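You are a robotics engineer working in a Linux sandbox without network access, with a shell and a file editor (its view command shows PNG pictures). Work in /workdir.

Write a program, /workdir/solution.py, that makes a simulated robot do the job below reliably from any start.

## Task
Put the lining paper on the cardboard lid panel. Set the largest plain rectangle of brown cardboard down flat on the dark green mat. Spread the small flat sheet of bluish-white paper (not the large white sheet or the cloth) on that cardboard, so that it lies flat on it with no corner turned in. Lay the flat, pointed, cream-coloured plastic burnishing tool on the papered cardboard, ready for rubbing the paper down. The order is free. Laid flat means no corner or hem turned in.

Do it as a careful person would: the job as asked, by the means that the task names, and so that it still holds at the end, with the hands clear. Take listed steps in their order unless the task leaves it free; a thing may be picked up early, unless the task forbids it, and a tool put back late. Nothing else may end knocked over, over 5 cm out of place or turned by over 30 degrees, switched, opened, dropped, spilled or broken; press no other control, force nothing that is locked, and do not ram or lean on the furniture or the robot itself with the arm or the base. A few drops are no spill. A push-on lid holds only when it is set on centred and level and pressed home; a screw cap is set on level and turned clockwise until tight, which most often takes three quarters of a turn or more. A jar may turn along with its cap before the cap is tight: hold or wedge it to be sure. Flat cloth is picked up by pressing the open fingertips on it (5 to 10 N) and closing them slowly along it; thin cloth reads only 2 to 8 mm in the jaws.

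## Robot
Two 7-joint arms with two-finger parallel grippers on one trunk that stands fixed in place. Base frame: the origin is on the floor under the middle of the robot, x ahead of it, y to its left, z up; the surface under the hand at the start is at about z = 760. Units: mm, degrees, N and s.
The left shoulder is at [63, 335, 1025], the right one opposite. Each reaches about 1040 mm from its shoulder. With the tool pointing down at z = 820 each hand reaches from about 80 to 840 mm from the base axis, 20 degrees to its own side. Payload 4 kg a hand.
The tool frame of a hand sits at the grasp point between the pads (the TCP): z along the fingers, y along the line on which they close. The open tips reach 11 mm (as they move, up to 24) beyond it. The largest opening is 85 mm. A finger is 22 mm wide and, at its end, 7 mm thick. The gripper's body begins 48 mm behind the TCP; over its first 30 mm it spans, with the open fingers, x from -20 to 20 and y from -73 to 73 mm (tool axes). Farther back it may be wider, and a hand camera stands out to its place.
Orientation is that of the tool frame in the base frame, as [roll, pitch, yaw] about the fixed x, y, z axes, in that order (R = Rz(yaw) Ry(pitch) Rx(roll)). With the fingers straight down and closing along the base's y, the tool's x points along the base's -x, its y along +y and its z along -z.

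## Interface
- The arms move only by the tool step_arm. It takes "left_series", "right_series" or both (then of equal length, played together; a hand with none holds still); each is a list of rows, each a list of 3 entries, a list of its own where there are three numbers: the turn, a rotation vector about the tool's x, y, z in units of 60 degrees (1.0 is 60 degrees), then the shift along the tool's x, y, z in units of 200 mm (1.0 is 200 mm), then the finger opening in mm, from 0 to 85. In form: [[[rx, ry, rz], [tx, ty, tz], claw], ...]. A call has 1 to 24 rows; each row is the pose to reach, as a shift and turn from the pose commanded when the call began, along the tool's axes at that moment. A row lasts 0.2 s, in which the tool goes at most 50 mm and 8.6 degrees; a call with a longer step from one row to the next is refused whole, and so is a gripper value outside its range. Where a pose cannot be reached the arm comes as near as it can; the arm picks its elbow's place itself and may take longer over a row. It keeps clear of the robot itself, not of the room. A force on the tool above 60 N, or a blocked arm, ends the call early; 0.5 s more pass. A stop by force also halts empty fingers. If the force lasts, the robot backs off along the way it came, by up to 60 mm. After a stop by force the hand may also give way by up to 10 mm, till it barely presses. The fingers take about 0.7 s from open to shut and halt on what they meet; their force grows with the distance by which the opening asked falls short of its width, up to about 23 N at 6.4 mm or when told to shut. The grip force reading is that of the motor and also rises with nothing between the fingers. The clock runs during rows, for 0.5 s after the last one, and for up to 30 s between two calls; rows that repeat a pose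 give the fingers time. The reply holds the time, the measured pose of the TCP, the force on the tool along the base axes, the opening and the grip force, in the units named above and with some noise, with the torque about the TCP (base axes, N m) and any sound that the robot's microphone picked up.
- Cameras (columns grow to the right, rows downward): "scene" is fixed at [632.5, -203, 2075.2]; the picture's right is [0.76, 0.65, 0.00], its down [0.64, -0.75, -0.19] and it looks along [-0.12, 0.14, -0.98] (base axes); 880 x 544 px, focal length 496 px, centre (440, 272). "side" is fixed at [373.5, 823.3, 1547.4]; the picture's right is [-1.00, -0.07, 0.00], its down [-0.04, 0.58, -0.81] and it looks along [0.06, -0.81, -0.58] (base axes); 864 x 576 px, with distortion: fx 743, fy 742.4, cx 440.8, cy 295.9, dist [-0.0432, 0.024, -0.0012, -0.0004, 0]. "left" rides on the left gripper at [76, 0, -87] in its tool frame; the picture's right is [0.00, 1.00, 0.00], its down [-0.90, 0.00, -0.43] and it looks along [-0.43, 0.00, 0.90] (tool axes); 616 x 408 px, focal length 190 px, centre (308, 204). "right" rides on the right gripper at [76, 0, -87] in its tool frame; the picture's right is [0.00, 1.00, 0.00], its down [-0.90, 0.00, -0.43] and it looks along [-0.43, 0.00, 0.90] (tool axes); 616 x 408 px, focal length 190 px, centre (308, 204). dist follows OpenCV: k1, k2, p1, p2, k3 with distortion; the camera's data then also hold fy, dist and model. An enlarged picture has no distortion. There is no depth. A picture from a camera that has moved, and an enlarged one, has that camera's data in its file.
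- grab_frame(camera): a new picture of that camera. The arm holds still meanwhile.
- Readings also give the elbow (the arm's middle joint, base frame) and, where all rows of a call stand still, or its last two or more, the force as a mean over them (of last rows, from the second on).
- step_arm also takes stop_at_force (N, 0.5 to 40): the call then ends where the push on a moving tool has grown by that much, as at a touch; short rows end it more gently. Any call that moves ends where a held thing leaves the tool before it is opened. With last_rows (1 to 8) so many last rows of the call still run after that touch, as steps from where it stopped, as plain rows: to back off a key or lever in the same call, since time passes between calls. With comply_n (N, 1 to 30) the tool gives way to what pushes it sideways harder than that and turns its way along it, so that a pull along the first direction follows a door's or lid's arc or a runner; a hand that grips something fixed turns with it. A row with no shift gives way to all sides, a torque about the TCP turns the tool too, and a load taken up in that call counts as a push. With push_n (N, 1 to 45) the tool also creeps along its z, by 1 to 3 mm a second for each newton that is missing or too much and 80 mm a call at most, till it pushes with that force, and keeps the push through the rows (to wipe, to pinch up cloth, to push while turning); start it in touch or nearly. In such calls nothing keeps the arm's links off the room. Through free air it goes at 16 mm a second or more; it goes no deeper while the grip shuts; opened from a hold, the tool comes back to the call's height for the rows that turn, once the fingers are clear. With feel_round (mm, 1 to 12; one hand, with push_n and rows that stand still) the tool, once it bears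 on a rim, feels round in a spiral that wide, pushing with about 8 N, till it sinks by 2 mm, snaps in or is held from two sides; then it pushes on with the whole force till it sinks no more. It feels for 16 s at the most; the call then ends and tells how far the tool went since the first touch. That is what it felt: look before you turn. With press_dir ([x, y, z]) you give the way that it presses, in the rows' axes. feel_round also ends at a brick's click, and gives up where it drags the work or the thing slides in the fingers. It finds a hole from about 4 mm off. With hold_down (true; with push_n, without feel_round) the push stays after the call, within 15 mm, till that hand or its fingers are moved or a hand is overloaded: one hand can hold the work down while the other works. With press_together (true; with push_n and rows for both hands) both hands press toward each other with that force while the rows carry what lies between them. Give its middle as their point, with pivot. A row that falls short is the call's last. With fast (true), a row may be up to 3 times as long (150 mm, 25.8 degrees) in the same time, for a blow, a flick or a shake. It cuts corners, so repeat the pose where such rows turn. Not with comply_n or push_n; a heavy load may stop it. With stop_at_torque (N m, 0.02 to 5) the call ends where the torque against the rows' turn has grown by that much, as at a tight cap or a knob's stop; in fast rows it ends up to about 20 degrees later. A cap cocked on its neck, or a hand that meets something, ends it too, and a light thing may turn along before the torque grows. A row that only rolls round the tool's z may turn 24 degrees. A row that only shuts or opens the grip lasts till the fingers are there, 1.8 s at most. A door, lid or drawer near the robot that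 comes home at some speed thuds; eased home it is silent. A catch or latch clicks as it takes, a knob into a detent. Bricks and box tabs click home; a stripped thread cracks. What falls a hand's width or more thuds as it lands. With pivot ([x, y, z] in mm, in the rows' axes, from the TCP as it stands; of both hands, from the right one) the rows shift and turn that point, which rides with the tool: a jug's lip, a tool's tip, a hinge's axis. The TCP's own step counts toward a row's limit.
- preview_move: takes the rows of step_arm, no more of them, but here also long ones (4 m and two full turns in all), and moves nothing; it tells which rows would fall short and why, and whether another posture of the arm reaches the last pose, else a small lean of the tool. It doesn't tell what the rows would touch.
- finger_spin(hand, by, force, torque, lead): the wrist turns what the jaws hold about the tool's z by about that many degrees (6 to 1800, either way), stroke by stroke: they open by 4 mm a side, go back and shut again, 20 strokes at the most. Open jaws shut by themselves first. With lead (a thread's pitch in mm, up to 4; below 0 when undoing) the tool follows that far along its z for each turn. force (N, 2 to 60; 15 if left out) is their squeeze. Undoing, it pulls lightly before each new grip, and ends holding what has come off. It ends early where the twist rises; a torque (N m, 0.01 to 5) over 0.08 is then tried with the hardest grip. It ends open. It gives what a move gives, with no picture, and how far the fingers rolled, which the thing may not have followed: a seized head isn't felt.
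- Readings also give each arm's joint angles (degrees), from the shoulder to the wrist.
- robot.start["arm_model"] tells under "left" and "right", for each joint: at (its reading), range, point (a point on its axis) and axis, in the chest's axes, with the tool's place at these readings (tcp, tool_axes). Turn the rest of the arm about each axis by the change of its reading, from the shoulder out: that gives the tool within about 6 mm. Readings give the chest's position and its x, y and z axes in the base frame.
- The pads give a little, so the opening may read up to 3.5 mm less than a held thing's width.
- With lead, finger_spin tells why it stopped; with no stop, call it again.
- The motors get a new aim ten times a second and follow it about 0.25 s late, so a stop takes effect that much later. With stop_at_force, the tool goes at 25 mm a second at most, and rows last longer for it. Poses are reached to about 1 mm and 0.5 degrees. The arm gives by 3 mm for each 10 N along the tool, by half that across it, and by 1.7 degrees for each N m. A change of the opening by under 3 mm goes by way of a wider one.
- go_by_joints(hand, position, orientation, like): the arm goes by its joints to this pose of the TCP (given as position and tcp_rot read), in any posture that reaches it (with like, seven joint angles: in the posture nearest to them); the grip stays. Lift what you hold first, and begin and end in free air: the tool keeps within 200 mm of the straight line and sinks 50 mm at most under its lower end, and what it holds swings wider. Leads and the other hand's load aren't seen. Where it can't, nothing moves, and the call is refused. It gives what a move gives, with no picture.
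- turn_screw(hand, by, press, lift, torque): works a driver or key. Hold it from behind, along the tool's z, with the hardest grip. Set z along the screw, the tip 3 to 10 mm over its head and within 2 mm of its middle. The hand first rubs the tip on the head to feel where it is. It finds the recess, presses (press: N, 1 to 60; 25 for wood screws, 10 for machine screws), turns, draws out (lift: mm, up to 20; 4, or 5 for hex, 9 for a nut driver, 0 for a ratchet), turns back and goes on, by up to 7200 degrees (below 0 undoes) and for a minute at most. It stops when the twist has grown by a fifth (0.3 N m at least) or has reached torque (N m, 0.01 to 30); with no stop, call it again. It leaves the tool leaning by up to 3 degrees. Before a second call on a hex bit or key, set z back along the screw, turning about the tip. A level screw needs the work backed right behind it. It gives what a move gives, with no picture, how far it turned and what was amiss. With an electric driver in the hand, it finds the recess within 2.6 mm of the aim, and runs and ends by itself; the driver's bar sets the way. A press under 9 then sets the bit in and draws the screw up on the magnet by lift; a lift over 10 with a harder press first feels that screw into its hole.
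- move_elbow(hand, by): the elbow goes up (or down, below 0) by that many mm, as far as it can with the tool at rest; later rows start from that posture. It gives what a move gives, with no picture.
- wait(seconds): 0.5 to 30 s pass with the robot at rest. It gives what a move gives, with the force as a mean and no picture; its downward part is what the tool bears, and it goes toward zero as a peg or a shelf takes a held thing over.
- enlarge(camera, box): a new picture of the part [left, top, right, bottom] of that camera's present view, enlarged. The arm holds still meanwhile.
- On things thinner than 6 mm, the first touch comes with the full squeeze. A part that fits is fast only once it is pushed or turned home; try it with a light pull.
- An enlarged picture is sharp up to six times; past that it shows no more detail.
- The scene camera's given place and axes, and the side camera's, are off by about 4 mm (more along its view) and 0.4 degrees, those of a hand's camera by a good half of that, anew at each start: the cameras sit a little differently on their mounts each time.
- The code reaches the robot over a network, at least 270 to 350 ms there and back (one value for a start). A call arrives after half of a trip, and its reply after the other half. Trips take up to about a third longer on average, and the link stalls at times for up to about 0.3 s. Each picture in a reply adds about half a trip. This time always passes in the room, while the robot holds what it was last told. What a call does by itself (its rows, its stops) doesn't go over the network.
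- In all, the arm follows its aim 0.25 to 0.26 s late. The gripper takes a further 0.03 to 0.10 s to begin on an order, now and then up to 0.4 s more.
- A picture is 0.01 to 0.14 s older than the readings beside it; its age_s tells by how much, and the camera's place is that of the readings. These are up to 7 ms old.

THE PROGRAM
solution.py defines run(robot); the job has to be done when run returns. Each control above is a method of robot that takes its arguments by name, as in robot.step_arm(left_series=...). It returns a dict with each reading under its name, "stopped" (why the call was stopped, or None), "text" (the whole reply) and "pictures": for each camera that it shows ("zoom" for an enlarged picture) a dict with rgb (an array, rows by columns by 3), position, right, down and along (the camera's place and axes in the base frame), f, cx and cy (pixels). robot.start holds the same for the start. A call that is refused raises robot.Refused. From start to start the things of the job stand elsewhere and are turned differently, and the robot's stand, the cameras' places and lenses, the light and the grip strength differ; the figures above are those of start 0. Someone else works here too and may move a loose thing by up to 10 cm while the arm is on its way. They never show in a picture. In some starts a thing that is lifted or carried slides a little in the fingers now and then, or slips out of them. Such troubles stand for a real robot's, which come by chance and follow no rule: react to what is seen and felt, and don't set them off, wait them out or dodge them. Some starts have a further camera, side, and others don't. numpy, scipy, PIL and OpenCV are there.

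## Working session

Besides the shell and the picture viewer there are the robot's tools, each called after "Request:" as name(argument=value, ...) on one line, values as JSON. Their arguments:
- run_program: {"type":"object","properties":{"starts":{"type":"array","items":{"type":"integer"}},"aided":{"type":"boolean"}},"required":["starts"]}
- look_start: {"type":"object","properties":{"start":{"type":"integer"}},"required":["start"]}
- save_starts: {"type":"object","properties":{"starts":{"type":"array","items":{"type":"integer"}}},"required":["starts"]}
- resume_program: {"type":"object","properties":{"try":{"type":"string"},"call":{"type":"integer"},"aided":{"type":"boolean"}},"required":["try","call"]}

Start 0 reads:
t: 0.0
left_position: [339.0, 163.0, 1180.5]
left_tcp_rot: [-180.0, 0.0, -180.0]
left_wrist_force: [-0.4, -0.4, -0.8]
left_moment: [0.0, 0.0, 0.01]
left_grip_width: 85.4
left_finger_force: 0.1
left_joint angles: [31.2, 1.9, 0.6, 79.9, 0.0, 98.2, 149.4]
left_elbow: [75.4, 328.6, 1443.8]
right_position: [359.2, -111.9, 1211.6]
right_tcp_rot: [180.0, 0.0, 180.0]
right_wrist_force: [0.3, 0.6, -0.4]
right_moment: [-0.01, 0.02, 0.02]
right_grip_width: 85.1
right_finger_force: 0.0
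right_joint angles: [34.7, 9.1, -1.6, 65.9, 0.3, 104.9, 143.8]
right_elbow: [119.1, -296.3, 1439.6]
chest position: [-0.1, -0.1, 1025.0]
chest axes: [[1.0, -0.0002, 0.0], [0.0002, 1.0, 0.0], [0.0, 0.0, 1.0]]
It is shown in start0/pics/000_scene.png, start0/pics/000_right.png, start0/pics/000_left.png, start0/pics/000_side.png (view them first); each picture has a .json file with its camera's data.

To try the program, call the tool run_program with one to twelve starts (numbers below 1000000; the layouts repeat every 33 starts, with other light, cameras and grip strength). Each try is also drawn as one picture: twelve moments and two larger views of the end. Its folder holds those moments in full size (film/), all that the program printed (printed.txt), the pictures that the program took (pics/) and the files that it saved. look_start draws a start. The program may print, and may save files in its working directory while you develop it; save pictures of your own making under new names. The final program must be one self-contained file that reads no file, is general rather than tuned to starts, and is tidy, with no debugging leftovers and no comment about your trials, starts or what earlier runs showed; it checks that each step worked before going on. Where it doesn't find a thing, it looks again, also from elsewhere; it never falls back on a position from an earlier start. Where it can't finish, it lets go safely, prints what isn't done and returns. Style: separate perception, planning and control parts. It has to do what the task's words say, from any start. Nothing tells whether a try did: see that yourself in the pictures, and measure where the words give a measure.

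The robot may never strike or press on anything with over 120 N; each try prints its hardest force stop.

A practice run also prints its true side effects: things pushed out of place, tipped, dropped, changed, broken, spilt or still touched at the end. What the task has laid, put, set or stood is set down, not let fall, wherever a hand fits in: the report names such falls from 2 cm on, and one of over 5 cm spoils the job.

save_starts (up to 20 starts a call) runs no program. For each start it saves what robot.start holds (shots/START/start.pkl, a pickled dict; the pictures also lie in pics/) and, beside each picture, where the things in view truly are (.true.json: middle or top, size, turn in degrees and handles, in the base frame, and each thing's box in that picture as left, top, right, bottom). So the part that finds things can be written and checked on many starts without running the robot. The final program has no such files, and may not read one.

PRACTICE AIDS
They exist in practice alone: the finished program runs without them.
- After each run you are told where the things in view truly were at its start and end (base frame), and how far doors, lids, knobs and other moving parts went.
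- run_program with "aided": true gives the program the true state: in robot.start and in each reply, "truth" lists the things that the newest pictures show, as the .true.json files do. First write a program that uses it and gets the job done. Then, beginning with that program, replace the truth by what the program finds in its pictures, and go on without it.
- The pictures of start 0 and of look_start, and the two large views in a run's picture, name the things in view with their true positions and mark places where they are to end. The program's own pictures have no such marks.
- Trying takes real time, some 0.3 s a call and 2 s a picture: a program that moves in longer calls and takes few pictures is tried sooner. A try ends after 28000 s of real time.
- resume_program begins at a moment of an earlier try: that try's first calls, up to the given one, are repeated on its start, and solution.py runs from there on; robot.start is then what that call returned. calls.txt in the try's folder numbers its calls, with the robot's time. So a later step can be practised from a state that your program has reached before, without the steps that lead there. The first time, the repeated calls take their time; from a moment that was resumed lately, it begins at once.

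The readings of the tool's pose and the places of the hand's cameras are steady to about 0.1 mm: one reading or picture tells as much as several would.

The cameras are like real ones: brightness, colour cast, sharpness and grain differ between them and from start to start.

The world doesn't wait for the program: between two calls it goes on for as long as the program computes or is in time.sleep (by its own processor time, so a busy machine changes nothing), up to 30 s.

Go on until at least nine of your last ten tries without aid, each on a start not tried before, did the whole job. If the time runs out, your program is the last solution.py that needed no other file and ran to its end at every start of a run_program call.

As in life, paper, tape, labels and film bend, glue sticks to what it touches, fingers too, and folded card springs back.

```bash
cd /workdir; ls -laR . | head -50; cat start0/pics/*.json; nproc; free -g; python3 -c "import cv2, scipy, numpy; print(cv2.__version__, scipy.__version__, numpy.__version__)"; pip list 2>/dev/null
```

```text
.:
total 16
drwxr-xr-x  4 agent agent 4096 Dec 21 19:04 .
drwxr-xr-x 22 root  root  4096 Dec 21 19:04 ..
drwxr-xr-x  2 agent agent 4096 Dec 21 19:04 pics
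drwxr-xr-x  3 agent agent 4096 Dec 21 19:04 start0

./pics:
total 8
drwxr-xr-x 2 agent agent 4096 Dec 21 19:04 .
drwxr-xr-x 4 agent agent 4096 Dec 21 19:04 ..

./start0:
total 12
drwxr-xr-x 3 agent agent 4096 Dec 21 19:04 .
drwxr-xr-x 4 agent agent 4096 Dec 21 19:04 ..
drwxr-xr-x 2 agent agent 4096 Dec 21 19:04 pics

./start0/pics:
total 1880
drwxr-xr-x 2 agent agent   4096 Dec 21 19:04 .
drwxr-xr-x 3 agent agent   4096 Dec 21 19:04 ..
-rw-r--r-- 1 agent agent    193 Jan  1  1970 000_left.json
-rw-r--r-- 1 agent agent 296186 Jan  1  1970 000_left.png
-rw-r--r-- 1 agent agent    193 Jan  1  1970 000_right.json
-rw-r--r-- 1 agent agent 322857 Jan  1  1970 000_right.png
-rw-r--r-- 1 agent agent    196 Jan  1  1970 000_scene.json
-rw-r--r-- 1 agent agent 667038 Jan  1  1970 000_scene.png
-rw-r--r-- 1 agent agent    276 Jan  1  1970 000_side.json
-rw-r--r-- 1 agent agent 607227 Jan  1  1970 000_side.png
{"position": [263.6, 163.1, 1266.6], "right": [0.0012, 1.0, -0.0005], "down": [0.903, -0.0008, 0.4296], "along": [0.4296, -0.0009, -0.903], "f": 190.3, "cx": 308.0, "cy": 204.0, "age_s": 0.106}{"position": [283.8, -111.9, 1299.7], "right": [0.0014, 1.0, -0.0005], "down": [0.903, -0.001, 0.4295], "along": [0.4295, -0.0011, -0.903], "f": 190.3, "cx": 308.0, "cy": 204.0, "age_s": 0.099}{"position": [632.5, -203.0, 2075.2], "right": [0.7612, 0.6485, 0.0], "down": [0.6369, -0.7477, -0.1877], "along": [-0.1217, 0.1429, -0.9822], "f": 496.5, "cx": 440.0, "cy": 272.0, "age_s": 0.091}{"position": [373.5, 823.3, 1547.4], "right": [-0.9974, -0.0724, 0.0], "down": [-0.0421, 0.5802, -0.8134], "along": [0.0589, -0.8112, -0.5817], "f": 743.0, "cx": 440.8, "cy": 295.9, "fy": 742.4, "dist": [-0.0432, 0.024, -0.0012, -0.0004, 0], "model": "radial", "age_s": 0.083}2
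               total        used        free      shared  buff/cache   available
Mem:               3           0           3           0           0           3
Swap:              0           0           0
4.12.0 1.16.1 2.3.5
```

View /workdir/start0/pics/000_scene.png

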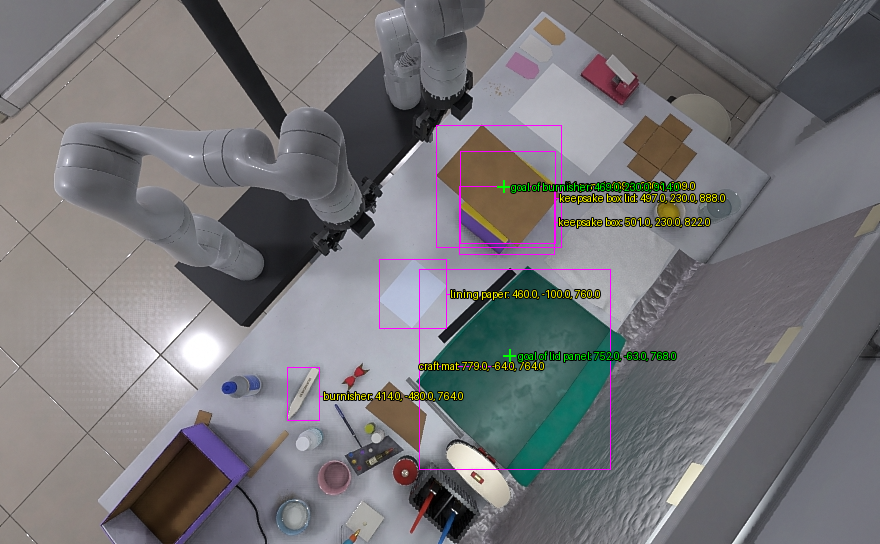

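View /workdir/start0/pics/000_side.png

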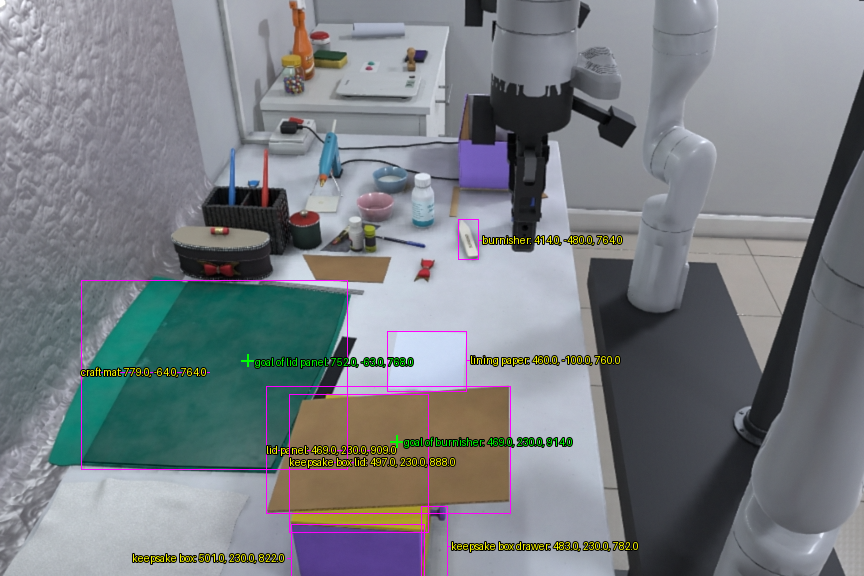

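View /workdir/start0/pics/000_left.png

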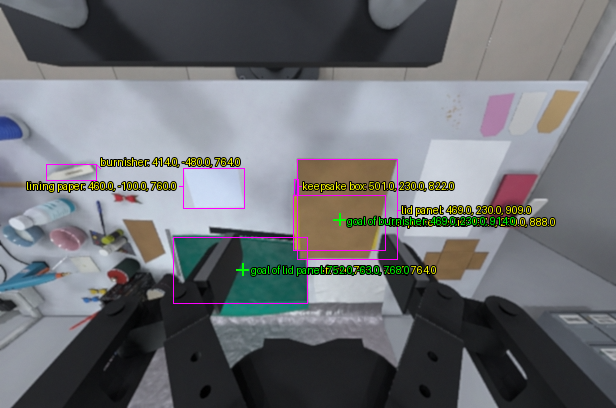

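View /workdir/start0/pics/000_right.png

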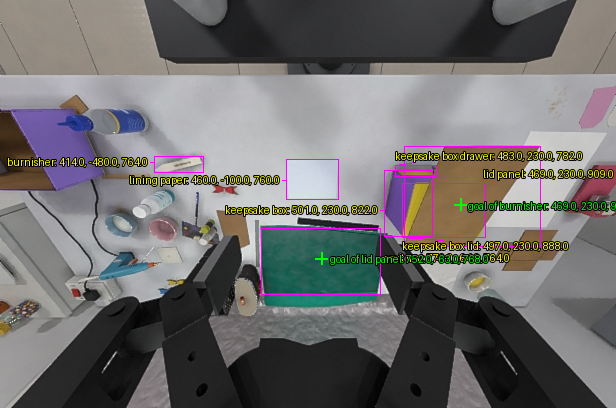

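Request:
save_starts(starts=[0,1,2,3,4,5,6,7,8,9,10,11,12,13,14,15,16,17,18,19])

```text
shots/0: start.pkl, pics/000_scene.true.json, pics/000_right.true.json, pics/000_left.true.json, pics/000_side.true.json
shots/1: start.pkl, pics/000_scene.true.json, pics/000_right.true.json, pics/000_left.true.json, pics/000_side.true.json
shots/2: start.pkl, pics/000_scene.true.json, pics/000_right.true.json, pics/000_left.true.json, pics/000_side.true.json
shots/3: start.pkl, pics/000_scene.true.json, pics/000_right.true.json, pics/000_left.true.json, pics/000_side.true.json
shots/4: start.pkl, pics/000_scene.true.json, pics/000_right.true.json, pics/000_left.true.json, pics/000_side.true.json
shots/5: start.pkl, pics/000_scene.true.json, pics/000_right.true.json, pics/000_left.true.json, pics/000_side.true.json
shots/6: start.pkl, pics/000_scene.true.json, pics/000_right.true.json, pics/000_left.true.json, pics/000_side.true.json
shots/7: start.pkl, pics/000_scene.true.json, pics/000_right.true.json, pics/000_left.true.json, pics/000_side.true.json
shots/8: start.pkl, pics/000_scene.true.json, pics/000_right.true.json, pics/000_left.true.json, pics/000_side.true.json
shots/9: start.pkl, pics/000_scene.true.json, pics/000_right.true.json, pics/000_left.true.json, pics/000_side.true.json
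shots/10: start.pkl, pics/000_scene.true.json, pics/000_right.true.json, pics/000_left.true.json, pics/000_side.true.json
shots/11: start.pkl, pics/000_scene.true.json, pics/000_right.true.json, pics/000_left.true.json, pics/000_side.true.json
shots/12: start.pkl, pics/000_scene.true.json, pics/000_right.true.json, pics/000_left.true.json, pics/000_side.true.json
shots/13: start.pkl, pics/000_scene.true.json, pics/000_right.true.json, pics/000_left.true.json, pics/000_side.true.json
shots/14: start.pkl, pics/000_scene.true.json, pics/000_right.true.json, pics/000_left.true.json, pics/000_side.true.json
shots/15: start.pkl, pics/000_scene.true.json, pics/000_right.true.json, pics/000_left.true.json, pics/000_side.true.json
shots/16: start.pkl, pics/000_scene.true.json, pics/000_right.true.json, pics/000_left.true.json, pics/000_side.true.json
shots/17: start.pkl, pics/000_scene.true.json, pics/000_right.true.json, pics/000_left.true.json, pics/000_side.true.json
shots/18: start.pkl, pics/000_scene.true.json, pics/000_right.true.json, pics/000_left.true.json, pics/000_side.true.json
shots/19: start.pkl, pics/000_scene.true.json, pics/000_right.true.json, pics/000_left.true.json, pics/000_side.true.json
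```

```bash
cd /workdir; ls shots/0 shots/0/pics; cat shots/0/pics/000_scene.true.json; echo; python3 -c "
import pickle
d=pickle.load(open('shots/0/start.pkl','rb'))
for k,v in d.items():
    if k=='pictures':
        for c,p in v.items(): print(c,{a:(b if a!='rgb' else b.shape) for a,b in p.items()})
    else: print(repr(k),repr(v))
"
```

```text
shots/0:
pics
start.pkl

shots/0/pics:
000_left.json
000_left.png
000_left.true.json
000_right.json
000_right.png
000_right.true.json
000_scene.json
000_scene.png
000_scene.true.json
000_side.json
000_side.png
000_side.true.json
{"time_s": 0.0, "things": [{"name": "lid panel", "centre": [469.0, 230.0, 909.0], "size": [265.0, 175.0, 4.0], "yaw": 0.0, "tilt": 9, "foot_top_z": [886.0, 933.0], "box": [436, 125, 561, 247]}, {"name": "craft mat", "centre": [779.0, -64.0, 764.0], "size": [447.0, 306.0, 3.0], "yaw": -90.0, "tilt": 0, "foot_top_z": [762.0, 765.0], "box": [419, 269, 610, 469]}, {"name": "lining paper", "centre": [460.0, -100.0, 760.0], "corners": [[520.0, -172.0, 761.0], [518.0, -26.0, 760.0], [400.0, -28.0, 760.0], [402.0, -174.0, 760.0]], "top_z": 762.0, "box": [379, 259, 446, 328]}, {"name": "lid panel", "top": [469.0, 230.0, 911.0], "size": [261.0, 171.0], "yaw": 0.0}, {"name": "burnisher", "centre": [414.0, -480.0, 764.0], "size": [145.0, 24.0, 9.0], "yaw": -77.0, "tilt": 0, "foot_top_z": [760.0, 769.0], "box": [287, 367, 319, 420]}, {"name": "keepsake box lid", "centre": [497.0, 230.0, 888.0], "handles": [[446.0, 230.0, 907.0]], "moves": "turns", "axis": [0.0, 1.0, 0.0], "pivot": [571.0, 230.0, 886.0], "now": -0.0, "shut_open": [0.0, 110.0], "box": [460, 151, 555, 243]}, {"name": "keepsake box", "centre": [501.0, 230.0, 822.0], "size": [200.0, 140.0, 125.0], "yaw": -90.0, "tilt": 0, "foot_top_z": [760.0, 885.0],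 "box": [459, 186, 554, 254]}, {"name": "keepsake box drawer", "centre": [483.0, 230.0, 782.0], "handles": [[413.0, 230.0, 792.0]], "moves": "slides", "axis": [-1.0, 0.0, 0.0], "now": -0.0, "shut_open": [0.0, 95.0]}]}
'stopped' None
'text' 't: 0.0\nleft_position: [339.0, 163.0, 1180.5]\nleft_tcp_rot: [-180.0, 0.0, -180.0]\nleft_wrist_force: [-0.4, -0.4, -0.8]\nleft_moment: [0.0, 0.0, 0.01]\nleft_grip_width: 85.4\nleft_finger_force: 0.1\nleft_joint angles: [31.2, 1.9, 0.6, 79.9, 0.0, 98.2, 149.4]\nleft_elbow: [75.4, 328.6, 1443.8]\nright_position: [359.2, -111.9, 1211.6]\nright_tcp_rot: [180.0, 0.0, 180.0]\nright_wrist_force: [0.3, 0.6, -0.4]\nright_moment: [-0.01, 0.02, 0.02]\nright_grip_width: 85.1\nright_finger_force: 0.0\nright_joint angles: [34.7, 9.1, -1.6, 65.9, 0.3, 104.9, 143.8]\nright_elbow: [119.1, -296.3, 1439.6]\nchest position: [-0.1, -0.1, 1025.0]\nchest axes: [[1.0, -0.0002, 0.0], [0.0002, 1.0, 0.0], [0.0, 0.0, 1.0]]'
't' 0.0
'left_position' [339.0, 163.0, 1180.5]
'left_tcp_rot' [-180.0, 0.0, -180.0]
'left_wrist_force' [-0.4, -0.4, -0.8]
'left_moment' [0.0, 0.0, 0.01]
'left_grip_width' 85.4
'left_finger_force' 0.1
'left_joint angles' [31.2, 1.9, 0.6, 79.9, 0.0, 98.2, 149.4]
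'left_elbow' [75.4, 328.6, 1443.8]
'right_position' [359.2, -111.9, 1211.6]
'right_tcp_rot' [180.0, 0.0, 180.0]
'right_wrist_force' [0.3, 0.6, -0.4]
'right_moment' [-0.01, 0.02, 0.02]
'right_grip_width' 85.1
'right_finger_force' 0.0
'right_joint angles' [34.7, 9.1, -1.6, 65.9, 0.3, 104.9, 143.8]
'right_elbow' [119.1, -296.3, 1439.6]
'chest position' [-0.1, -0.1, 1025.0]
'chest axes' [[1.0, -0.0002, 0.0], [0.0002, 1.0, 0.0], [0.0, 0.0, 1.0]]
scene {'position': array([ 632.5, -203. , 2075.2]), 'right': array([0.7612, 0.6485, 0.    ]), 'down': array([ 0.6369, -0.7477, -0.1877]), 'along': array([-0.1217,  0.1429, -0.9822]), 'f': 496.5, 'cx': 440.0, 'cy': 272.0, 'age_s': 0.091, 'rgb': (544, 880, 3)}
right {'position': array([ 283.8, -111.9, 1299.7]), 'right': array([ 1.4e-03,  1.0e+00, -5.0e-04]), 'down': array([ 0.903 , -0.001 ,  0.4295]), 'along': array([ 0.4295, -0.0011, -0.903 ]), 'f': 190.3, 'cx': 308.0, 'cy': 204.0, 'age_s': 0.099, 'rgb': (408, 616, 3)}
left {'position': array([ 263.6,  163.1, 1266.6]), 'right': array([ 1.2e-03,  1.0e+00, -5.0e-04]), 'down': array([ 9.030e-01, -8.000e-04,  4.296e-01]), 'along': array([ 4.296e-01, -9.000e-04, -9.030e-01]), 'f': 190.3, 'cx': 308.0, 'cy': 204.0, 'age_s': 0.106, 'rgb': (408, 616, 3)}
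side {'position': array([ 373.5,  823.3, 1547.4]), 'right': array([-0.9974, -0.0724,  0.    ]), 'down': array([-0.0421,  0.5802, -0.8134]), 'along': array([ 0.0589, -0.8112, -0.5817]), 'f': 743.0, 'cx': 440.8, 'cy': 295.9, 'fy': 742.4, 'dist': array([-0.0432,  0.024 , -0.0012, -0.0004,  0.    ]), 'model': 'radial', 'age_s': 0.083, 'rgb': (576, 864, 3)}
'arm_model' {'left': {'at': [31.21, 1.89, 0.56, 79.94, -0.01, 98.18, 149.37], 'range': [[-175.0, 175.0], [-126.0, 126.0], [-175.0, 175.0], [2.0, 145.0], [-175.0, 175.0], [-117.0, 117.0], [-175.0, 175.0]], 'point': [[60.0, 330.0, -128.4], [62.8, 334.6, 0.0], [72.0, 336.5, 210.3], [74.7, 327.4, 420.5], [248.9, 216.7, 450.2], [339.1, 163.1, 465.2], [339.0, 163.0, 297.8]], 'axis': [[0.0, 0.0, -1.0], [0.5182, 0.8553, 0.0], [0.0282, -0.0171, 0.9995], [0.5097, 0.8603, 0.0003], [0.8516, -0.5046, 0.1421], [0.5097, 0.8603, 0.0002], [0.0, 0.0002, -1.0]], 'slides': [False, False, False, False, False, False, False], 'tcp': [339.0, 163.0, 155.7], 'tool_axes': [[-1.0, 0.0002, 0.0], [0.0002, 1.0, 0.0002], [0.0, 0.0002, -1.0]]}, 'right': {'at': [34.66, 9.15, -1.59, 65.93, 0.26, 104.93, 143.83], 'range': [[-175.0, 175.0], [-126.0, 126.0], [-175.0, 175.0], [2.0, 145.0], [-175.0, 175.0], [-117.0, 117.0], [-175.0, 175.0]], 'point': [[60.0, -330.0, -128.4], [63.1, -334.4, 0.0], [94.2, -320.6, 207.7], [117.9, -296.5, 415.4], [276.8, -172.5, 469.2], [359.3, -112.0, 496.4], [359.2, -111.8, 329.0]], 'axis': [[0.0, 0.0, 1.0], [-0.5687, 0.8225, 0.0], [-0.1307, -0.0904, -0.9873], [-0.591, 0.8067, 0.0044], [-0.7801, -0.5701, -0.2576], [-0.5901, 0.8074, 0.0], [0.0001, 0.0, 1.0]], 'slides': [False, False, False, False, False, False, False], 'tcp': [359.2, -111.8, 186.9], 'tool_axes': [[-1.0, 0.0002, 0.0001], [0.0002, 1.0, 0.0], [-0.0001, 0.0, -1.0]]}}
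```

Request:
save_starts(starts=[20,21,22,23,24,25,26,27,28,29,30,31,32])

```text
shots/20: start.pkl, pics/000_scene.true.json, pics/000_right.true.json, pics/000_left.true.json, pics/000_side.true.json
shots/21: start.pkl, pics/000_scene.true.json, pics/000_right.true.json, pics/000_left.true.json, pics/000_side.true.json
shots/22: start.pkl, pics/000_scene.true.json, pics/000_right.true.json, pics/000_left.true.json, pics/000_side.true.json
shots/23: start.pkl, pics/000_scene.true.json, pics/000_right.true.json, pics/000_left.true.json, pics/000_side.true.json
shots/24: start.pkl, pics/000_scene.true.json, pics/000_right.true.json, pics/000_left.true.json, pics/000_side.true.json
shots/25: start.pkl, pics/000_scene.true.json, pics/000_right.true.json, pics/000_left.true.json, pics/000_side.true.json
shots/26: start.pkl, pics/000_scene.true.json, pics/000_right.true.json, pics/000_left.true.json, pics/000_side.true.json
shots/27: start.pkl, pics/000_scene.true.json, pics/000_right.true.json, pics/000_left.true.json, pics/000_side.true.json
shots/28: start.pkl, pics/000_scene.true.json, pics/000_right.true.json, pics/000_left.true.json, pics/000_side.true.json
shots/29: start.pkl, pics/000_scene.true.json, pics/000_right.true.json, pics/000_left.true.json, pics/000_side.true.json
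shots/30: start.pkl, pics/000_scene.true.json, pics/000_right.true.json, pics/000_left.true.json, pics/000_side.true.json
shots/31: start.pkl, pics/000_scene.true.json, pics/000_right.true.json, pics/000_left.true.json, pics/000_side.true.json
shots/32: start.pkl, pics/000_scene.true.json, pics/000_right.true.json, pics/000_left.true.json, pics/000_side.true.json
```

```bash
cd /workdir; mkdir -p dev; cat > dev/summ.py <<'E'
import pickle, json, glob, numpy as np, cv2
for s in range(33):
    d=pickle.load(open(f'shots/{s}/start.pkl','rb'))
    th={}
    for f in glob.glob(f'shots/{s}/pics/*.true.json'):
        for t in json.load(open(f))['things']:
            if t['name']=='lid panel' and 'top' in t: continue
            th[t['name']]=t
    print(s, list(d['pictures']), d['left_position'], d['right_position'], d['chest position'], d['pictures']['scene']['position'])
    for n,t in th.items():
        print('    ',n,{k:v for k,v in t.items() if k not in('name','box','handles','moves','shut_open')})
E
python3 dev/summ.py | head -150
```

```text
0 ['scene', 'right', 'left', 'side'] [339.0, 163.0, 1180.5] [359.2, -111.9, 1211.6] [-0.1, -0.1, 1025.0] [ 632.5 -203.  2075.2]
     lid panel {'centre': [469.0, 230.0, 909.0], 'size': [265.0, 175.0, 4.0], 'yaw': 0.0, 'tilt': 9, 'foot_top_z': [886.0, 933.0]}
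     craft mat {'centre': [779.0, -64.0, 764.0], 'size': [447.0, 306.0, 3.0], 'yaw': -90.0, 'tilt': 0, 'foot_top_z': [762.0, 765.0]}
     lining paper {'centre': [460.0, -100.0, 760.0], 'corners': [[520.0, -172.0, 761.0], [518.0, -26.0, 760.0], [400.0, -28.0, 760.0], [402.0, -174.0, 760.0]], 'top_z': 762.0}
     burnisher {'centre': [414.0, -480.0, 764.0], 'size': [145.0, 24.0, 9.0], 'yaw': -77.0, 'tilt': 0, 'foot_top_z': [760.0, 769.0]}
     keepsake box lid {'centre': [497.0, 230.0, 888.0], 'axis': [0.0, 1.0, 0.0], 'pivot': [571.0, 230.0, 886.0], 'now': -0.0}
     keepsake box {'centre': [501.0, 230.0, 822.0], 'size': [200.0, 140.0, 125.0], 'yaw': -90.0, 'tilt': 0, 'foot_top_z': [760.0, 885.0]}
     keepsake box drawer {'centre': [483.0, 230.0, 782.0], 'axis': [-1.0, 0.0, 0.0], 'now': -0.0}
1 ['scene', 'right', 'left', 'side'] [355.1, 292.3, 1194.2] [364.3, -92.6, 1209.5] [-0.1, 0.3, 1024.7] [ 586.8  221.7 1988.1]
     lid panel {'centre': [519.0, 280.0, 909.0], 'size': [265.0, 175.0, 4.0], 'yaw': 0.0, 'tilt': 9, 'foot_top_z': [886.0, 933.0]}
     craft mat {'centre': [829.0, -14.0, 764.0], 'size': [447.0, 306.0, 3.0], 'yaw': -90.0, 'tilt': 0, 'foot_top_z': [762.0, 765.0]}
     lining paper {'centre': [510.0, -50.0, 760.0], 'corners': [[570.0, -122.0, 761.0], [568.0, 24.0, 760.0], [450.0, 22.0, 760.0], [452.0, -124.0, 760.0]], 'top_z': 762.0}
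     burnisher {'centre': [306.0, -232.0, 764.0], 'size': [145.0, 24.0, 9.0], 'yaw': -68.0, 'tilt': 0, 'foot_top_z': [760.0, 769.0]}
     keepsake box lid {'centre': [547.0, 280.0, 888.0], 'axis': [0.0, 1.0, 0.0], 'pivot': [621.0, 280.0, 886.0], 'now': -0.0}
     keepsake box {'centre': [551.0, 280.0, 822.0], 'size': [200.0, 140.0, 125.0], 'yaw': -90.0, 'tilt': 0, 'foot_top_z': [760.0, 885.0]}
     keepsake box drawer {'centre': [533.0, 280.0, 782.0], 'axis': [-1.0, 0.0, 0.0], 'now': -0.0}
2 ['scene', 'right', 'left', 'side'] [303.4, 222.3, 1231.1] [358.8, -113.2, 1166.6] [-0.0, 0.0, 1024.9] [ 863.6  214.4 1946.2]
     lid panel {'centre': [469.0, 230.0, 909.0], 'size': [265.0, 175.0, 4.0], 'yaw': 0.0, 'tilt': 9, 'foot_top_z': [886.0, 933.0]}
     craft mat {'centre': [779.0, -64.0, 764.0], 'size': [447.0, 306.0, 3.0], 'yaw': -90.0, 'tilt': 0, 'foot_top_z': [762.0, 765.0]}
     lining paper {'centre': [460.0, -100.0, 760.0], 'corners': [[520.0, -172.0, 761.0], [518.0, -26.0, 760.0], [400.0, -28.0, 760.0], [402.0, -174.0, 760.0]], 'top_z': 762.0}
     burnisher {'centre': [384.0, -280.0, 764.0], 'size': [145.0, 24.0, 9.0], 'yaw': 15.0, 'tilt': 0, 'foot_top_z': [760.0, 769.0]}
     keepsake box lid {'centre': [497.0, 230.0, 888.0], 'axis': [0.0, 1.0, 0.0], 'pivot': [571.0, 230.0, 886.0], 'now': -0.0}
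3 ['scene', 'right', 'left', 'side'] [372.5, 270.1, 1207.7] [362.2, -101.7, 1190.1] [0.2, 0.0, 1024.8] [ 741.3 -231.2 1980.5]
     lid panel {'centre': [519.0, 280.0, 909.0], 'size': [265.0, 175.0, 4.0], 'yaw': 0.0, 'tilt': 9, 'foot_top_z': [886.0, 933.0]}
     craft mat {'centre': [829.0, -14.0, 764.0], 'size': [447.0, 306.0, 3.0], 'yaw': -90.0, 'tilt': 0, 'foot_top_z': [762.0, 765.0]}
     lining paper {'centre': [510.0, -50.0, 760.0], 'corners': [[570.0, -122.0, 761.0], [568.0, 24.0, 760.0], [450.0, 22.0, 760.0], [452.0, -124.0, 760.0]], 'top_z': 762.0}
     burnisher {'centre': [381.0, -340.0, 764.0], 'size': [145.0, 24.0, 9.0], 'yaw': -33.0, 'tilt': 0, 'foot_top_z': [760.0, 769.0]}
     keepsake box lid {'centre': [547.0, 280.0, 888.0], 'axis': [0.0, 1.0, 0.0], 'pivot': [621.0, 280.0, 886.0], 'now': -0.0}
     keepsake box {'centre': [551.0, 280.0, 822.0], 'size': [200.0, 140.0, 125.0], 'yaw': -90.0, 'tilt': 0, 'foot_top_z': [760.0, 885.0]}
4 ['scene', 'right', 'left', 'side'] [388.4, 246.3, 1160.4] [364.0, -95.0, 1182.8] [0.2, -0.2, 1024.9] [ 659.7   42.5 2031.7]
     lid panel {'centre': [519.0, 230.0, 909.0], 'size': [265.0, 175.0, 4.0], 'yaw': 0.0, 'tilt': 9, 'foot_top_z': [886.0, 933.0]}
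     craft mat {'centre': [829.0, -64.0, 764.0], 'size': [447.0, 306.0, 3.0], 'yaw': -90.0, 'tilt': 0, 'foot_top_z': [762.0, 765.0]}
     lining paper {'centre': [510.0, -100.0, 760.0], 'corners': [[570.0, -172.0, 761.0], [568.0, -26.0, 760.0], [450.0, -28.0, 760.0], [452.0, -174.0, 760.0]], 'top_z': 762.0}
     burnisher {'centre': [416.0, -385.0, 764.0], 'size': [145.0, 24.0, 9.0], 'yaw': -146.0, 'tilt': 0, 'foot_top_z': [760.0, 769.0]}
     keepsake box lid {'centre': [547.0, 230.0, 888.0], 'axis': [0.0, 1.0, 0.0], 'pivot': [621.0, 230.0, 886.0], 'now': -0.0}
     keepsake box {'centre': [551.0, 230.0, 822.0], 'size': [200.0, 140.0, 125.0], 'yaw': -90.0, 'tilt': 0, 'foot_top_z': [760.0, 885.0]}
     keepsake box drawer {'centre': [533.0, 230.0, 782.0], 'axis': [-1.0, 0.0, 0.0], 'now': -0.0}
5 ['scene', 'right', 'left', 'side'] [387.5, 248.3, 1178.3] [370.7, -63.6, 1165.7] [0.0, -0.0, 1024.8] [ 687.9  159.3 1996.8]
     lid panel {'centre': [519.0, 230.0, 909.0], 'size': [265.0, 175.0, 4.0], 'yaw': 0.0, 'tilt': 9, 'foot_top_z': [886.0, 933.0]}
     craft mat {'centre': [829.0, -64.0, 764.0], 'size': [447.0, 306.0, 3.0], 'yaw': -90.0, 'tilt': 0, 'foot_top_z': [762.0, 765.0]}
     lining paper {'centre': [510.0, -100.0, 760.0], 'corners': [[570.0, -172.0, 761.0], [568.0, -26.0, 760.0], [450.0, -28.0, 760.0], [452.0, -174.0, 760.0]], 'top_z': 762.0}
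     burnisher {'centre': [326.0, -267.0, 764.0], 'size': [145.0, 24.0, 9.0], 'yaw': -142.0, 'tilt': 0, 'foot_top_z': [760.0, 769.0]}
     keepsake box lid {'centre': [547.0, 230.0, 888.0], 'axis': [0.0, 1.0, 0.0], 'pivot': [621.0, 230.0, 886.0], 'now': -0.0}
     keepsake box {'centre': [551.0, 230.0, 822.0], 'size': [200.0, 140.0, 125.0], 'yaw': -90.0, 'tilt': 0, 'foot_top_z': [760.0, 885.0]}
     keepsake box drawer {'centre': [533.0, 230.0, 782.0], 'axis': [-1.0, 0.0, 0.0], 'now': -0.0}
6 ['scene', 'right', 'left', 'side'] [391.3, 241.3, 1152.6] [443.8, -120.0, 1125.6] [0.1, -0.1, 1024.7] [ 849.5   25.1 1948.8]
     lid panel {'centre': [469.0, 280.0, 909.0], 'size': [265.0, 175.0, 4.0], 'yaw': 0.0, 'tilt': 9, 'foot_top_z': [886.0, 933.0]}
     craft mat {'centre': [779.0, -13.0, 764.0], 'size': [447.0, 306.0, 3.0], 'yaw': -90.0, 'tilt': 0, 'foot_top_z': [762.0, 765.0]}
     lining paper {'centre': [460.0, -50.0, 760.0], 'corners': [[520.0, -122.0, 761.0], [518.0, 24.0, 760.0], [400.0, 22.0, 760.0], [402.0, -124.0, 760.0]], 'top_z': 762.0}
     burnisher {'centre': [361.0, -246.0, 764.0], 'size': [145.0, 24.0, 9.0], 'yaw': -58.0, 'tilt': 0, 'foot_top_z': [760.0, 769.0]}
     keepsake box lid {'centre': [497.0, 280.0, 888.0], 'axis': [0.0, 1.0, 0.0], 'pivot': [571.0, 280.0, 886.0], 'now': -0.0}
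     keepsake box {'centre': [501.0, 280.0, 822.0], 'size': [200.0, 140.0, 125.0], 'yaw': -90.0, 'tilt': 0, 'foot_top_z': [760.0, 885.0]}
     keepsake box drawer {'centre': [483.0, 280.0, 782.0], 'axis': [-1.0, 0.0, 0.0], 'now': -0.0}
     bow {'centre': [489.0, -312.0, 765.0], 'size': [78.0, 26.0, 11.0], 'yaw': -95.0, 'tilt': 0, 'foot_top_z': [760.0, 771.0]}
     foam strip {'centre': [614.0, 37.0, 761.0], 'size': [270.0, 26.0, 2.0], 'yaw': 84.0, 'tilt': 0, 'foot_top_z': [760.0, 762.0]}
     white paint cap {'centre': [632.0, -379.0, 824.0], 'size': [24.0, 24.0, 11.0], 'yaw': 130.0, 'tilt': 0, 'foot_top_z': [818.0, 829.0]}
     lime paint cap {'centre': [604.0, -377.0, 806.0], 'size': [22.0, 22.0, 10.0], 'yaw': 140.0, 'tilt': 0, 'foot_top_z': [801.0, 811.0]}
7 ['scene', 'right', 'left', 'side'] [352.0, 296.3, 1168.0] [458.8, -29.3, 1149.5] [0.2, 0.1, 1024.9] [ 634.9  -72.4 1986.3]
     lid panel {'centre': [469.0, 280.0, 909.0], 'size': [265.0, 175.0, 4.0], 'yaw': 0.0, 'tilt': 9, 'foot_top_z': [886.0, 933.0]}
     craft mat {'centre': [779.0, -14.0, 764.0], 'size': [447.0, 306.0, 3.0], 'yaw': -90.0, 'tilt': 0, 'foot_top_z': [762.0, 765.0]}
     lining paper {'centre': [460.0, -50.0, 760.0], 'corners': [[520.0, -122.0, 761.0], [518.0, 24.0, 760.0], [400.0, 22.0, 760.0], [402.0, -124.0, 760.0]], 'top_z': 762.0}
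     burnisher {'centre': [409.0, -198.0, 764.0], 'size': [145.0, 24.0, 9.0], 'yaw': -76.0, 'tilt': 0, 'foot_top_z': [760.0, 769.0]}
     keepsake box lid {'centre': [497.0, 280.0, 888.0], 'axis': [0.0, 1.0, 0.0], 'pivot': [571.0, 280.0, 886.0], 'now': -0.0}
     keepsake box {'centre': [501.0, 280.0, 822.0], 'size': [200.0, 140.0, 125.0], 'yaw': -90.0, 'tilt': 0, 'foot_top_z': [760.0, 885.0]}
     keepsake box drawer {'centre': [483.0, 280.0, 782.0], 'axis': [-1.0, 0.0, 0.0], 'now': -0.0}
     foam strip {'centre': [614.0, 37.0, 761.0], 'size': [270.0, 26.0, 2.0], 'yaw': 84.0, 'tilt': 0, 'foot_top_z': [760.0, 762.0]}
8 ['scene', 'right', 'left', 'side'] [321.8, 194.9, 1230.1] [344.2, -151.5, 1204.9] [0.0, -0.2, 1024.6] [ 647.3 -117.7 2003.1]
     lid panel {'centre': [469.0, 180.0, 909.0], 'size': [265.0, 175.0, 4.0], 'yaw': 0.0, 'tilt': 9, 'foot_top_z': [886.0, 933.0]}
     craft mat {'centre': [779.0, -113.0, 764.0], 'size': [447.0, 306.0, 3.0], 'yaw': -90.0, 'tilt': 0, 'foot_top_z': [762.0, 765.0]}
     lining paper {'centre': [460.0, -150.0, 760.0], 'corners': [[520.0, -222.0, 761.0], [518.0, -76.0, 760.0], [400.0, -78.0, 760.0], [402.0, -224.0, 760.0]], 'top_z': 762.0}
     burnisher {'centre': [292.0, -212.0, 764.0], 'size': [145.0, 24.0, 9.0], 'yaw': 150.0, 'tilt': 0, 'foot_top_z': [760.0, 769.0]}
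     keepsake box lid {'centre': [497.0, 180.0, 888.0], 'axis': [0.0, 1.0, 0.0], 'pivot': [571.0, 180.0, 886.0], 'now': -0.0}
9 ['scene', 'right', 'left', 'side'] [335.5, 170.1, 1201.8] [353.2, -129.4, 1175.3] [-0.1, -0.0, 1024.6] [ 721.8  179.5 1985.4]
     lid panel {'centre': [469.0, 180.0, 909.0], 'size': [265.0, 175.0, 4.0], 'yaw': 0.0, 'tilt': 9, 'foot_top_z': [886.0, 933.0]}
     craft mat {'centre': [779.0, -114.0, 764.0], 'size': [447.0, 306.0, 3.0], 'yaw': -90.0, 'tilt': 0, 'foot_top_z': [762.0, 765.0]}
     lining paper {'centre': [460.0, -150.0, 760.0], 'corners': [[520.0, -222.0, 761.0], [518.0, -76.0, 760.0], [400.0, -78.0, 760.0], [402.0, -224.0, 760.0]], 'top_z': 762.0}
     burnisher {'centre': [341.0, -305.0, 764.0], 'size': [145.0, 24.0, 9.0], 'yaw': -162.0, 'tilt': 0, 'foot_top_z': [760.0, 769.0]}
     keepsake box lid {'centre': [497.0, 180.0, 888.0], 'axis': [0.0, 1.0, 0.0], 'pivot': [571.0, 180.0, 886.0], 'now': -0.0}
     keepsake box {'centre': [501.0, 180.0, 822.0], 'size': [200.0, 140.0, 125.0], 'yaw': -90.0, 'tilt': 0, 'foot_top_z': [760.0, 885.0]}
     keepsake box drawer {'centre': [483.0, 180.0, 782.0], 'axis': [-1.0, 0.0, 0.0], 'now': -0.0}
10 ['scene', 'right', 'left', 'side'] [356.8, 119.1, 1195.6] [337.6, -165.7, 1187.1] [0.0, 0.0, 1024.7] [ 715.3  423.  2279.3]
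     lid panel {'centre': [469.0, 130.0, 909.0], 'size': [265.0, 175.0, 4.0], 'yaw': 0.0, 'tilt': 9, 'foot_top_z': [886.0, 933.0]}
     craft mat {'centre': [779.0, -164.0, 764.0], 'size': [447.0, 306.0, 3.0], 'yaw': -90.0, 'tilt': 0, 'foot_top_z': [762.0, 765.0]}
     lining paper {'centre': [460.0, -200.0, 760.0], 'corners': [[520.0, -272.0, 761.0], [518.0, -126.0, 760.0], [400.0, -128.0, 760.0], [402.0, -274.0, 760.0]], 'top_z': 762.0}
     burnisher {'centre': [309.0, -258.0, 764.0], 'size': [145.0, 24.0, 9.0], 'yaw': 120.0, 'tilt': 0, 'foot_top_z': [760.0, 769.0]}
     keepsake box lid {'centre': [497.0, 130.0, 888.0], 'axis': [0.0, 1.0, 0.0], 'pivot': [571.0, 130.0, 886.0], 'now': -0.0}
     keepsake box {'centre': [501.0, 130.0, 822.0], 'size': [200.0, 140.0, 125.0], 'yaw': -90.0, 'tilt': 0, 'foot_top_z': [760.0, 885.0]}
     keepsake box drawer {'centre': [483.0, 130.0, 782.0], 'axis': [-1.0, 0.0, 0.0], 'now': -0.0}
11 ['scene', 'right', 'left', 'side'] [405.1, 362.8, 1159.2] [371.8, -56.6, 1184.6] [0.1, 0.0, 1024.8] [ 888.6  195.9 1945.6]
     lid panel {'centre': [469.0, 280.0, 909.0], 'size': [265.0, 175.0, 4.0], 'yaw': 0.0, 'tilt': 9, 'foot_top_z': [886.0, 933.0]}
     craft mat {'centre': [779.0, -14.0, 764.0], 'size': [447.0, 306.0, 3.0], 'yaw': -90.0, 'tilt': 0, 'foot_top_z': [762.0, 765.0]}
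     lining paper {'centre': [460.0, -50.0, 760.0], 'corners': [[520.0, -122.0, 761.0], [518.0, 24.0, 760.0], [400.0, 22.0, 760.0], [402.0, -124.0, 760.0]], 'top_z': 762.0}
     burnisher {'centre': [383.0, -192.0, 764.0], 'size': [145.0, 24.0, 9.0], 'yaw': -83.0, 'tilt': 0, 'foot_top_z': [760.0, 769.0]}
     keepsake box lid {'centre': [497.0, 280.0, 888.0], 'axis': [0.0, 1.0, 0.0], 'pivot': [571.0, 280.0, 886.0], 'now': -0.0}
     keepsake box {'centre': [501.0, 280.0, 822.0], 'size': [200.0, 140.0, 125.0], 'yaw': -90.0, 'tilt': 0, 'foot_top_z': [760.0, 885.0]}
     keepsake box drawer {'centre': [483.0, 280.0, 782.0], 'axis': [-1.0, 0.0, 0.0], 'now': -0.0}
12 ['scene', 'right', 'left', 'side'] [385.8, 250.4, 1150.1] [359.7, -110.0, 1211.8] [0.1, -0.0, 1024.8] [ 679.3  -80.9 2000.7]
     lid panel {'centre': [519.0, 230.0, 909.0], 'size': [265.0, 175.0, 4.0], 'yaw': 0.0, 'tilt': 9, 'foot_top_z': [886.0, 933.0]}
     craft mat {'centre': [829.0, -64.0, 764.0], 'size': [447.0, 306.0, 3.0], 'yaw': -90.0, 'tilt': 0, 'foot_top_z': [762.0, 765.0]}
     lining paper {'centre': [510.0, -100.0, 760.0], 'corners': [[570.0, -172.0, 761.0], [568.0, -26.0, 760.0], [450.0, -28.0, 760.0], [452.0, -174.0, 760.0]], 'top_z': 762.0}
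     burnisher {'centre': [284.0, -255.0, 764.0], 'size': [145.0, 24.0, 9.0], 'yaw': -74.0, 'tilt': 0, 'foot_top_z': [760.0, 769.0]}
     keepsake box lid {'centre': [547.0, 230.0, 888.0], 'axis': [0.0, 1.0, 0.0], 'pivot': [621.0, 230.0, 886.0], 'now': -0.0}
     keepsake box {'centre': [551.0, 230.0, 822.0], 'size': [200.0, 140.0, 125.0], 'yaw': -90.0, 'tilt': 0, 'foot_top_z': [760.0, 885.0]}
     keepsake box drawer {'centre': [533.0, 230.0, 782.0], 'axis': [-1.0, 0.0, 0.0], 'now': -0.0}
13 ['scene', 'right', 'left', 'side'] [379.2, 260.2, 1154.6] [370.2, -65.7, 1201.3] [0.1, 0.0, 1024.9] [ 859.5 -303.4 2049.4]
     lid panel {'centre': [519.0, 280.0, 909.0], 'size': [265.0, 175.0, 4.0], 'yaw': 0.0, 'tilt': 9, 'foot_top_z': [886.0, 933.0]}
     craft mat {'centre': [829.0, -14.0, 764.0], 'size': [447.0, 306.0, 3.0], 'yaw': -90.0, 'tilt': 0, 'foot_top_z': [762.0, 765.0]}
     lining paper {'centre': [510.0, -50.0, 760.0], 'corners': [[570.0, -122.0, 761.0], [568.0, 24.0, 760.0], [450.0, 22.0, 760.0], [452.0, -124.0, 760.0]], 'top_z': 762.0}
     burnisher {'centre': [444.0, -508.0, 764.0], 'size': [145.0, 24.0, 9.0], 'yaw': 98.0, 'tilt': 0, 'foot_top_z': [760.0, 769.0]}
     keepsake box lid {'centre': [547.0, 280.0, 888.0], 'axis': [0.0, 1.0, 0.0], 'pivot': [621.0, 280.0, 886.0], 'now': -0.0}
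     keepsake box {'centre': [551.0, 280.0, 822.0], 'size': [200.0, 140.0, 125.0], 'yaw': -90.0, 'tilt': 0, 'foot_top_z': [760.0, 885.0]}
     keepsake box drawer {'centre': [533.0, 280.0, 782.0], 'axis': [-1.0, 0.0, 0.0], 'now': -0.0}
14 ['scene', 'right', 'left', 'side'] [369.0, 274.6, 1161.6] [365.8, -86.6, 1147.9] [0.0, 0.0, 1024.6] [ 718.8 -133.5 1965.3]
     lid panel {'centre': [469.0, 280.0, 909.0], 'size': [265.0, 175.0, 4.0], 'yaw': 0.0, 'tilt': 9, 'foot_top_z': [886.0, 933.0]}
     craft mat {'centre': [779.0, -13.0, 764.0], 'size': [447.0, 306.0, 3.0], 'yaw': -90.0, 'tilt': 0, 'foot_top_z': [762.0, 765.0]}
     lining paper {'centre': [460.0, -50.0, 760.0], 'corners': [[520.0, -122.0, 761.0], [518.0, 24.0, 760.0], [400.0, 22.0, 760.0], [402.0, -124.0, 760.0]], 'top_z': 762.0}
     burnisher {'centre': [326.0, -201.0, 764.0], 'size': [145.0, 24.0, 9.0], 'yaw': 67.0, 'tilt': 0, 'foot_top_z': [760.0, 769.0]}
     keepsake box lid {'centre': [497.0, 280.0, 888.0], 'axis': [0.0, 1.0, 0.0], 'pivot': [571.0, 280.0, 886.0], 'now': -0.0}
     keepsake box {'centre': [501.0, 280.0, 822.0], 'size': [200.0, 140.0, 125.0], 'yaw': -90.0, 'tilt': 0, 'foot_top_z': [760.0, 885.0]}
     keepsake box drawer {'centre': [483.0, 280.0, 782.0], 'axis': [-1.0, 0.0, 0.0], 'now': -0.0}
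15 ['scene', 'right', 'left', 'side'] [326.5, 186.9, 1191.2] [349.8, -137.7, 1187.6] [-0.0, -0.1, 1024.9] [ 822.3   90.9 1991.5]
     lid panel {'centre': [519.0, 180.0, 909.0], 'size': [265.0, 175.0, 4.0], 'yaw': 0.0, 'tilt': 9, 'foot_top_z': [886.0, 933.0]}
     craft mat {'centre': [829.0, -114.0, 764.0], 'size': [447.0, 306.0, 3.0], 'yaw': -90.0, 'tilt': 0, 'foot_top_z': [762.0, 765.0]}
     lining paper {'centre': [510.0, -150.0, 760.0], 'corners': [[570.0, -222.0, 761.0], [568.0, -76.0, 760.0], [450.0, -78.0, 760.0], [452.0, -224.0, 760.0]], 'top_z': 762.0}
     burnisher {'centre': [355.0, -337.0, 764.0], 'size': [145.0, 24.0, 9.0], 'yaw': -96.0, 'tilt': 0, 'foot_top_z': [760.0, 769.0]}
     keepsake box lid {'centre': [547.0, 180.0, 888.0], 'axis': [0.0, 1.0, 0.0], 'pivot': [621.0, 180.0, 886.0], 'now': -0.0}
     keepsake box {'centre': [551.0, 180.0, 822.0], 'size': [200.0, 140.0, 125.0], 'yaw': -90.0, 'tilt': 0, 'foot_top_z': [760.0, 885.0]}
16 ['scene', 'right', 'left', 'side'] [393.6, 237.8, 1125.7] [365.3, -89.8, 1169.7] [-0.1, -0.2, 1024.8] [ 676.9   34.9 2035.9]
     lid panel {'centre': [519.0, 230.0, 909.0], 'size': [265.0, 175.0, 4.0], 'yaw': 0.0, 'tilt': 9, 'foot_top_z': [886.0, 933.0]}
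     craft mat {'centre': [829.0, -64.0, 764.0], 'size': [447.0, 306.0, 3.0], 'yaw': -90.0, 'tilt': 0, 'foot_top_z': [762.0, 765.0]}
     lining paper {'centre': [510.0, -100.0, 760.0], 'corners': [[570.0, -172.0, 761.0], [568.0, -26.0, 760.0], [450.0, -28.0, 760.0], [452.0, -174.0, 760.0]], 'top_z': 762.0}
     burnisher {'centre': [466.0, -374.0, 764.0], 'size': [145.0, 24.0, 9.0], 'yaw': 77.0, 'tilt': 0, 'foot_top_z': [760.0, 769.0]}
     keepsake box lid {'centre': [547.0, 230.0, 888.0], 'axis': [0.0, 1.0, 0.0], 'pivot': [621.0, 230.0, 886.0], 'now': -0.0}
     keepsake box {'centre': [551.0, 230.0, 822.0], 'size': [200.0, 140.0, 125.0], 'yaw': -90.0, 'tilt': 0, 'foot_top_z': [760.0, 885.0]}
     keepsake box drawer {'centre': [533.0, 230.0, 782.0], 'axis': [-1.0, 0.0, 0.0], 'now': -0.0}
17 ['scene', 'right', 'left', 'side'] [385.5, 250.9, 1171.1] [362.5, -100.9, 1200.2] [0.0, 0.0, 1024.9] [ 832.2   36.1 1991.3]
     lid panel {'centre': [519.0, 230.0, 909.0], 'size': [265.0, 175.0, 4.0], 'yaw': 0.0, 'tilt': 9, 'foot_top_z': [886.0, 933.0]}
     craft mat {'centre': [829.0, -64.0, 764.0], 'size': [447.0, 306.0, 3.0], 'yaw': -90.0, 'tilt': 0, 'foot_top_z': [762.0, 765.0]}
     lining paper {'centre': [510.0, -100.0, 760.0], 'corners': [[570.0, -172.0, 761.0], [568.0, -26.0, 760.0], [450.0, -28.0, 760.0], [452.0, -174.0, 760.0]], 'top_z': 762.0}
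     burnisher {'centre': [317.0, -312.0, 764.0], 'size': [145.0, 24.0, 9.0], 'yaw': -35.0, 'tilt': 0, 'foot_top_z': [760.0, 769.0]}
     keepsake box lid {'centre': [547.0, 230.0, 888.0], 'axis': [0.0, 1.0, 0.0], 'pivot': [621.0, 230.0, 886.0], 'now': -0.0}
     keepsake box {'centre': [551.0, 230.0, 822.0], 'size': [200.0, 140.0, 125.0], 'yaw': -90.0, 'tilt': 0, 'foot_top_z': [760.0, 885.0]}
     keepsake box drawer {'centre': [533.0, 230.0, 782.0], 'axis': [-1.0, 0.0, 0.0], 'now': -0.0}
18 ['scene', 'right', 'left', 'side'] [316.3, 203.7, 1240.4] [366.6, -84.0, 1208.9] [0.0, -0.0, 1024.9] [ 699.5  403.2 1937.1]
     lid panel {'centre': [469.0, 230.0, 909.0], 'size': [265.0, 175.0, 4.0], 'yaw': 0.0, 'tilt': 9, 'foot_top_z': [886.0, 933.0]}
     craft mat {'centre': [779.0, -64.0, 764.0], 'size': [447.0, 306.0, 3.0], 'yaw': -90.0, 'tilt': 0, 'foot_top_z': [762.0, 765.0]}
     lining paper {'centre': [460.0, -100.0, 760.0], 'corners': [[520.0, -172.0, 761.0], [518.0, -26.0, 760.0], [400.0, -28.0, 760.0], [402.0, -174.0, 760.0]], 'top_z': 762.0}
     burnisher {'centre': [315.0, -225.0, 764.0], 'size': [145.0, 24.0, 9.0], 'yaw': -124.0, 'tilt': 0, 'foot_top_z': [760.0, 769.0]}
     keepsake box lid {'centre': [497.0, 230.0, 888.0], 'axis': [0.0, 1.0, 0.0], 'pivot': [571.0, 230.0, 886.0], 'now': -0.0}
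19 ['scene', 'right', 'left', 'side'] [361.2, 284.3, 1188.1] [444.8, -117.2, 1126.1] [-0.1, -0.0, 1024.8] [ 730.9  -81.6 2031.1]Traceback (most recent call last):
  File "/workdir/dev/summ.py", line 11, in <module>
    print('    ',n,{k:v for k,v in t.items() if k not in('name','box','handles','moves','shut_open')})
    ~~~~~^^^^^^^^^^^^^^^^^^^^^^^^^^^^^^^^^^^^^^^^^^^^^^^^^^^^^^^^^^^^^^^^^^^^^^^^^^^^^^^^^^^^^^^^^^^^^
BrokenPipeError: [Errno 32] Broken pipe
```

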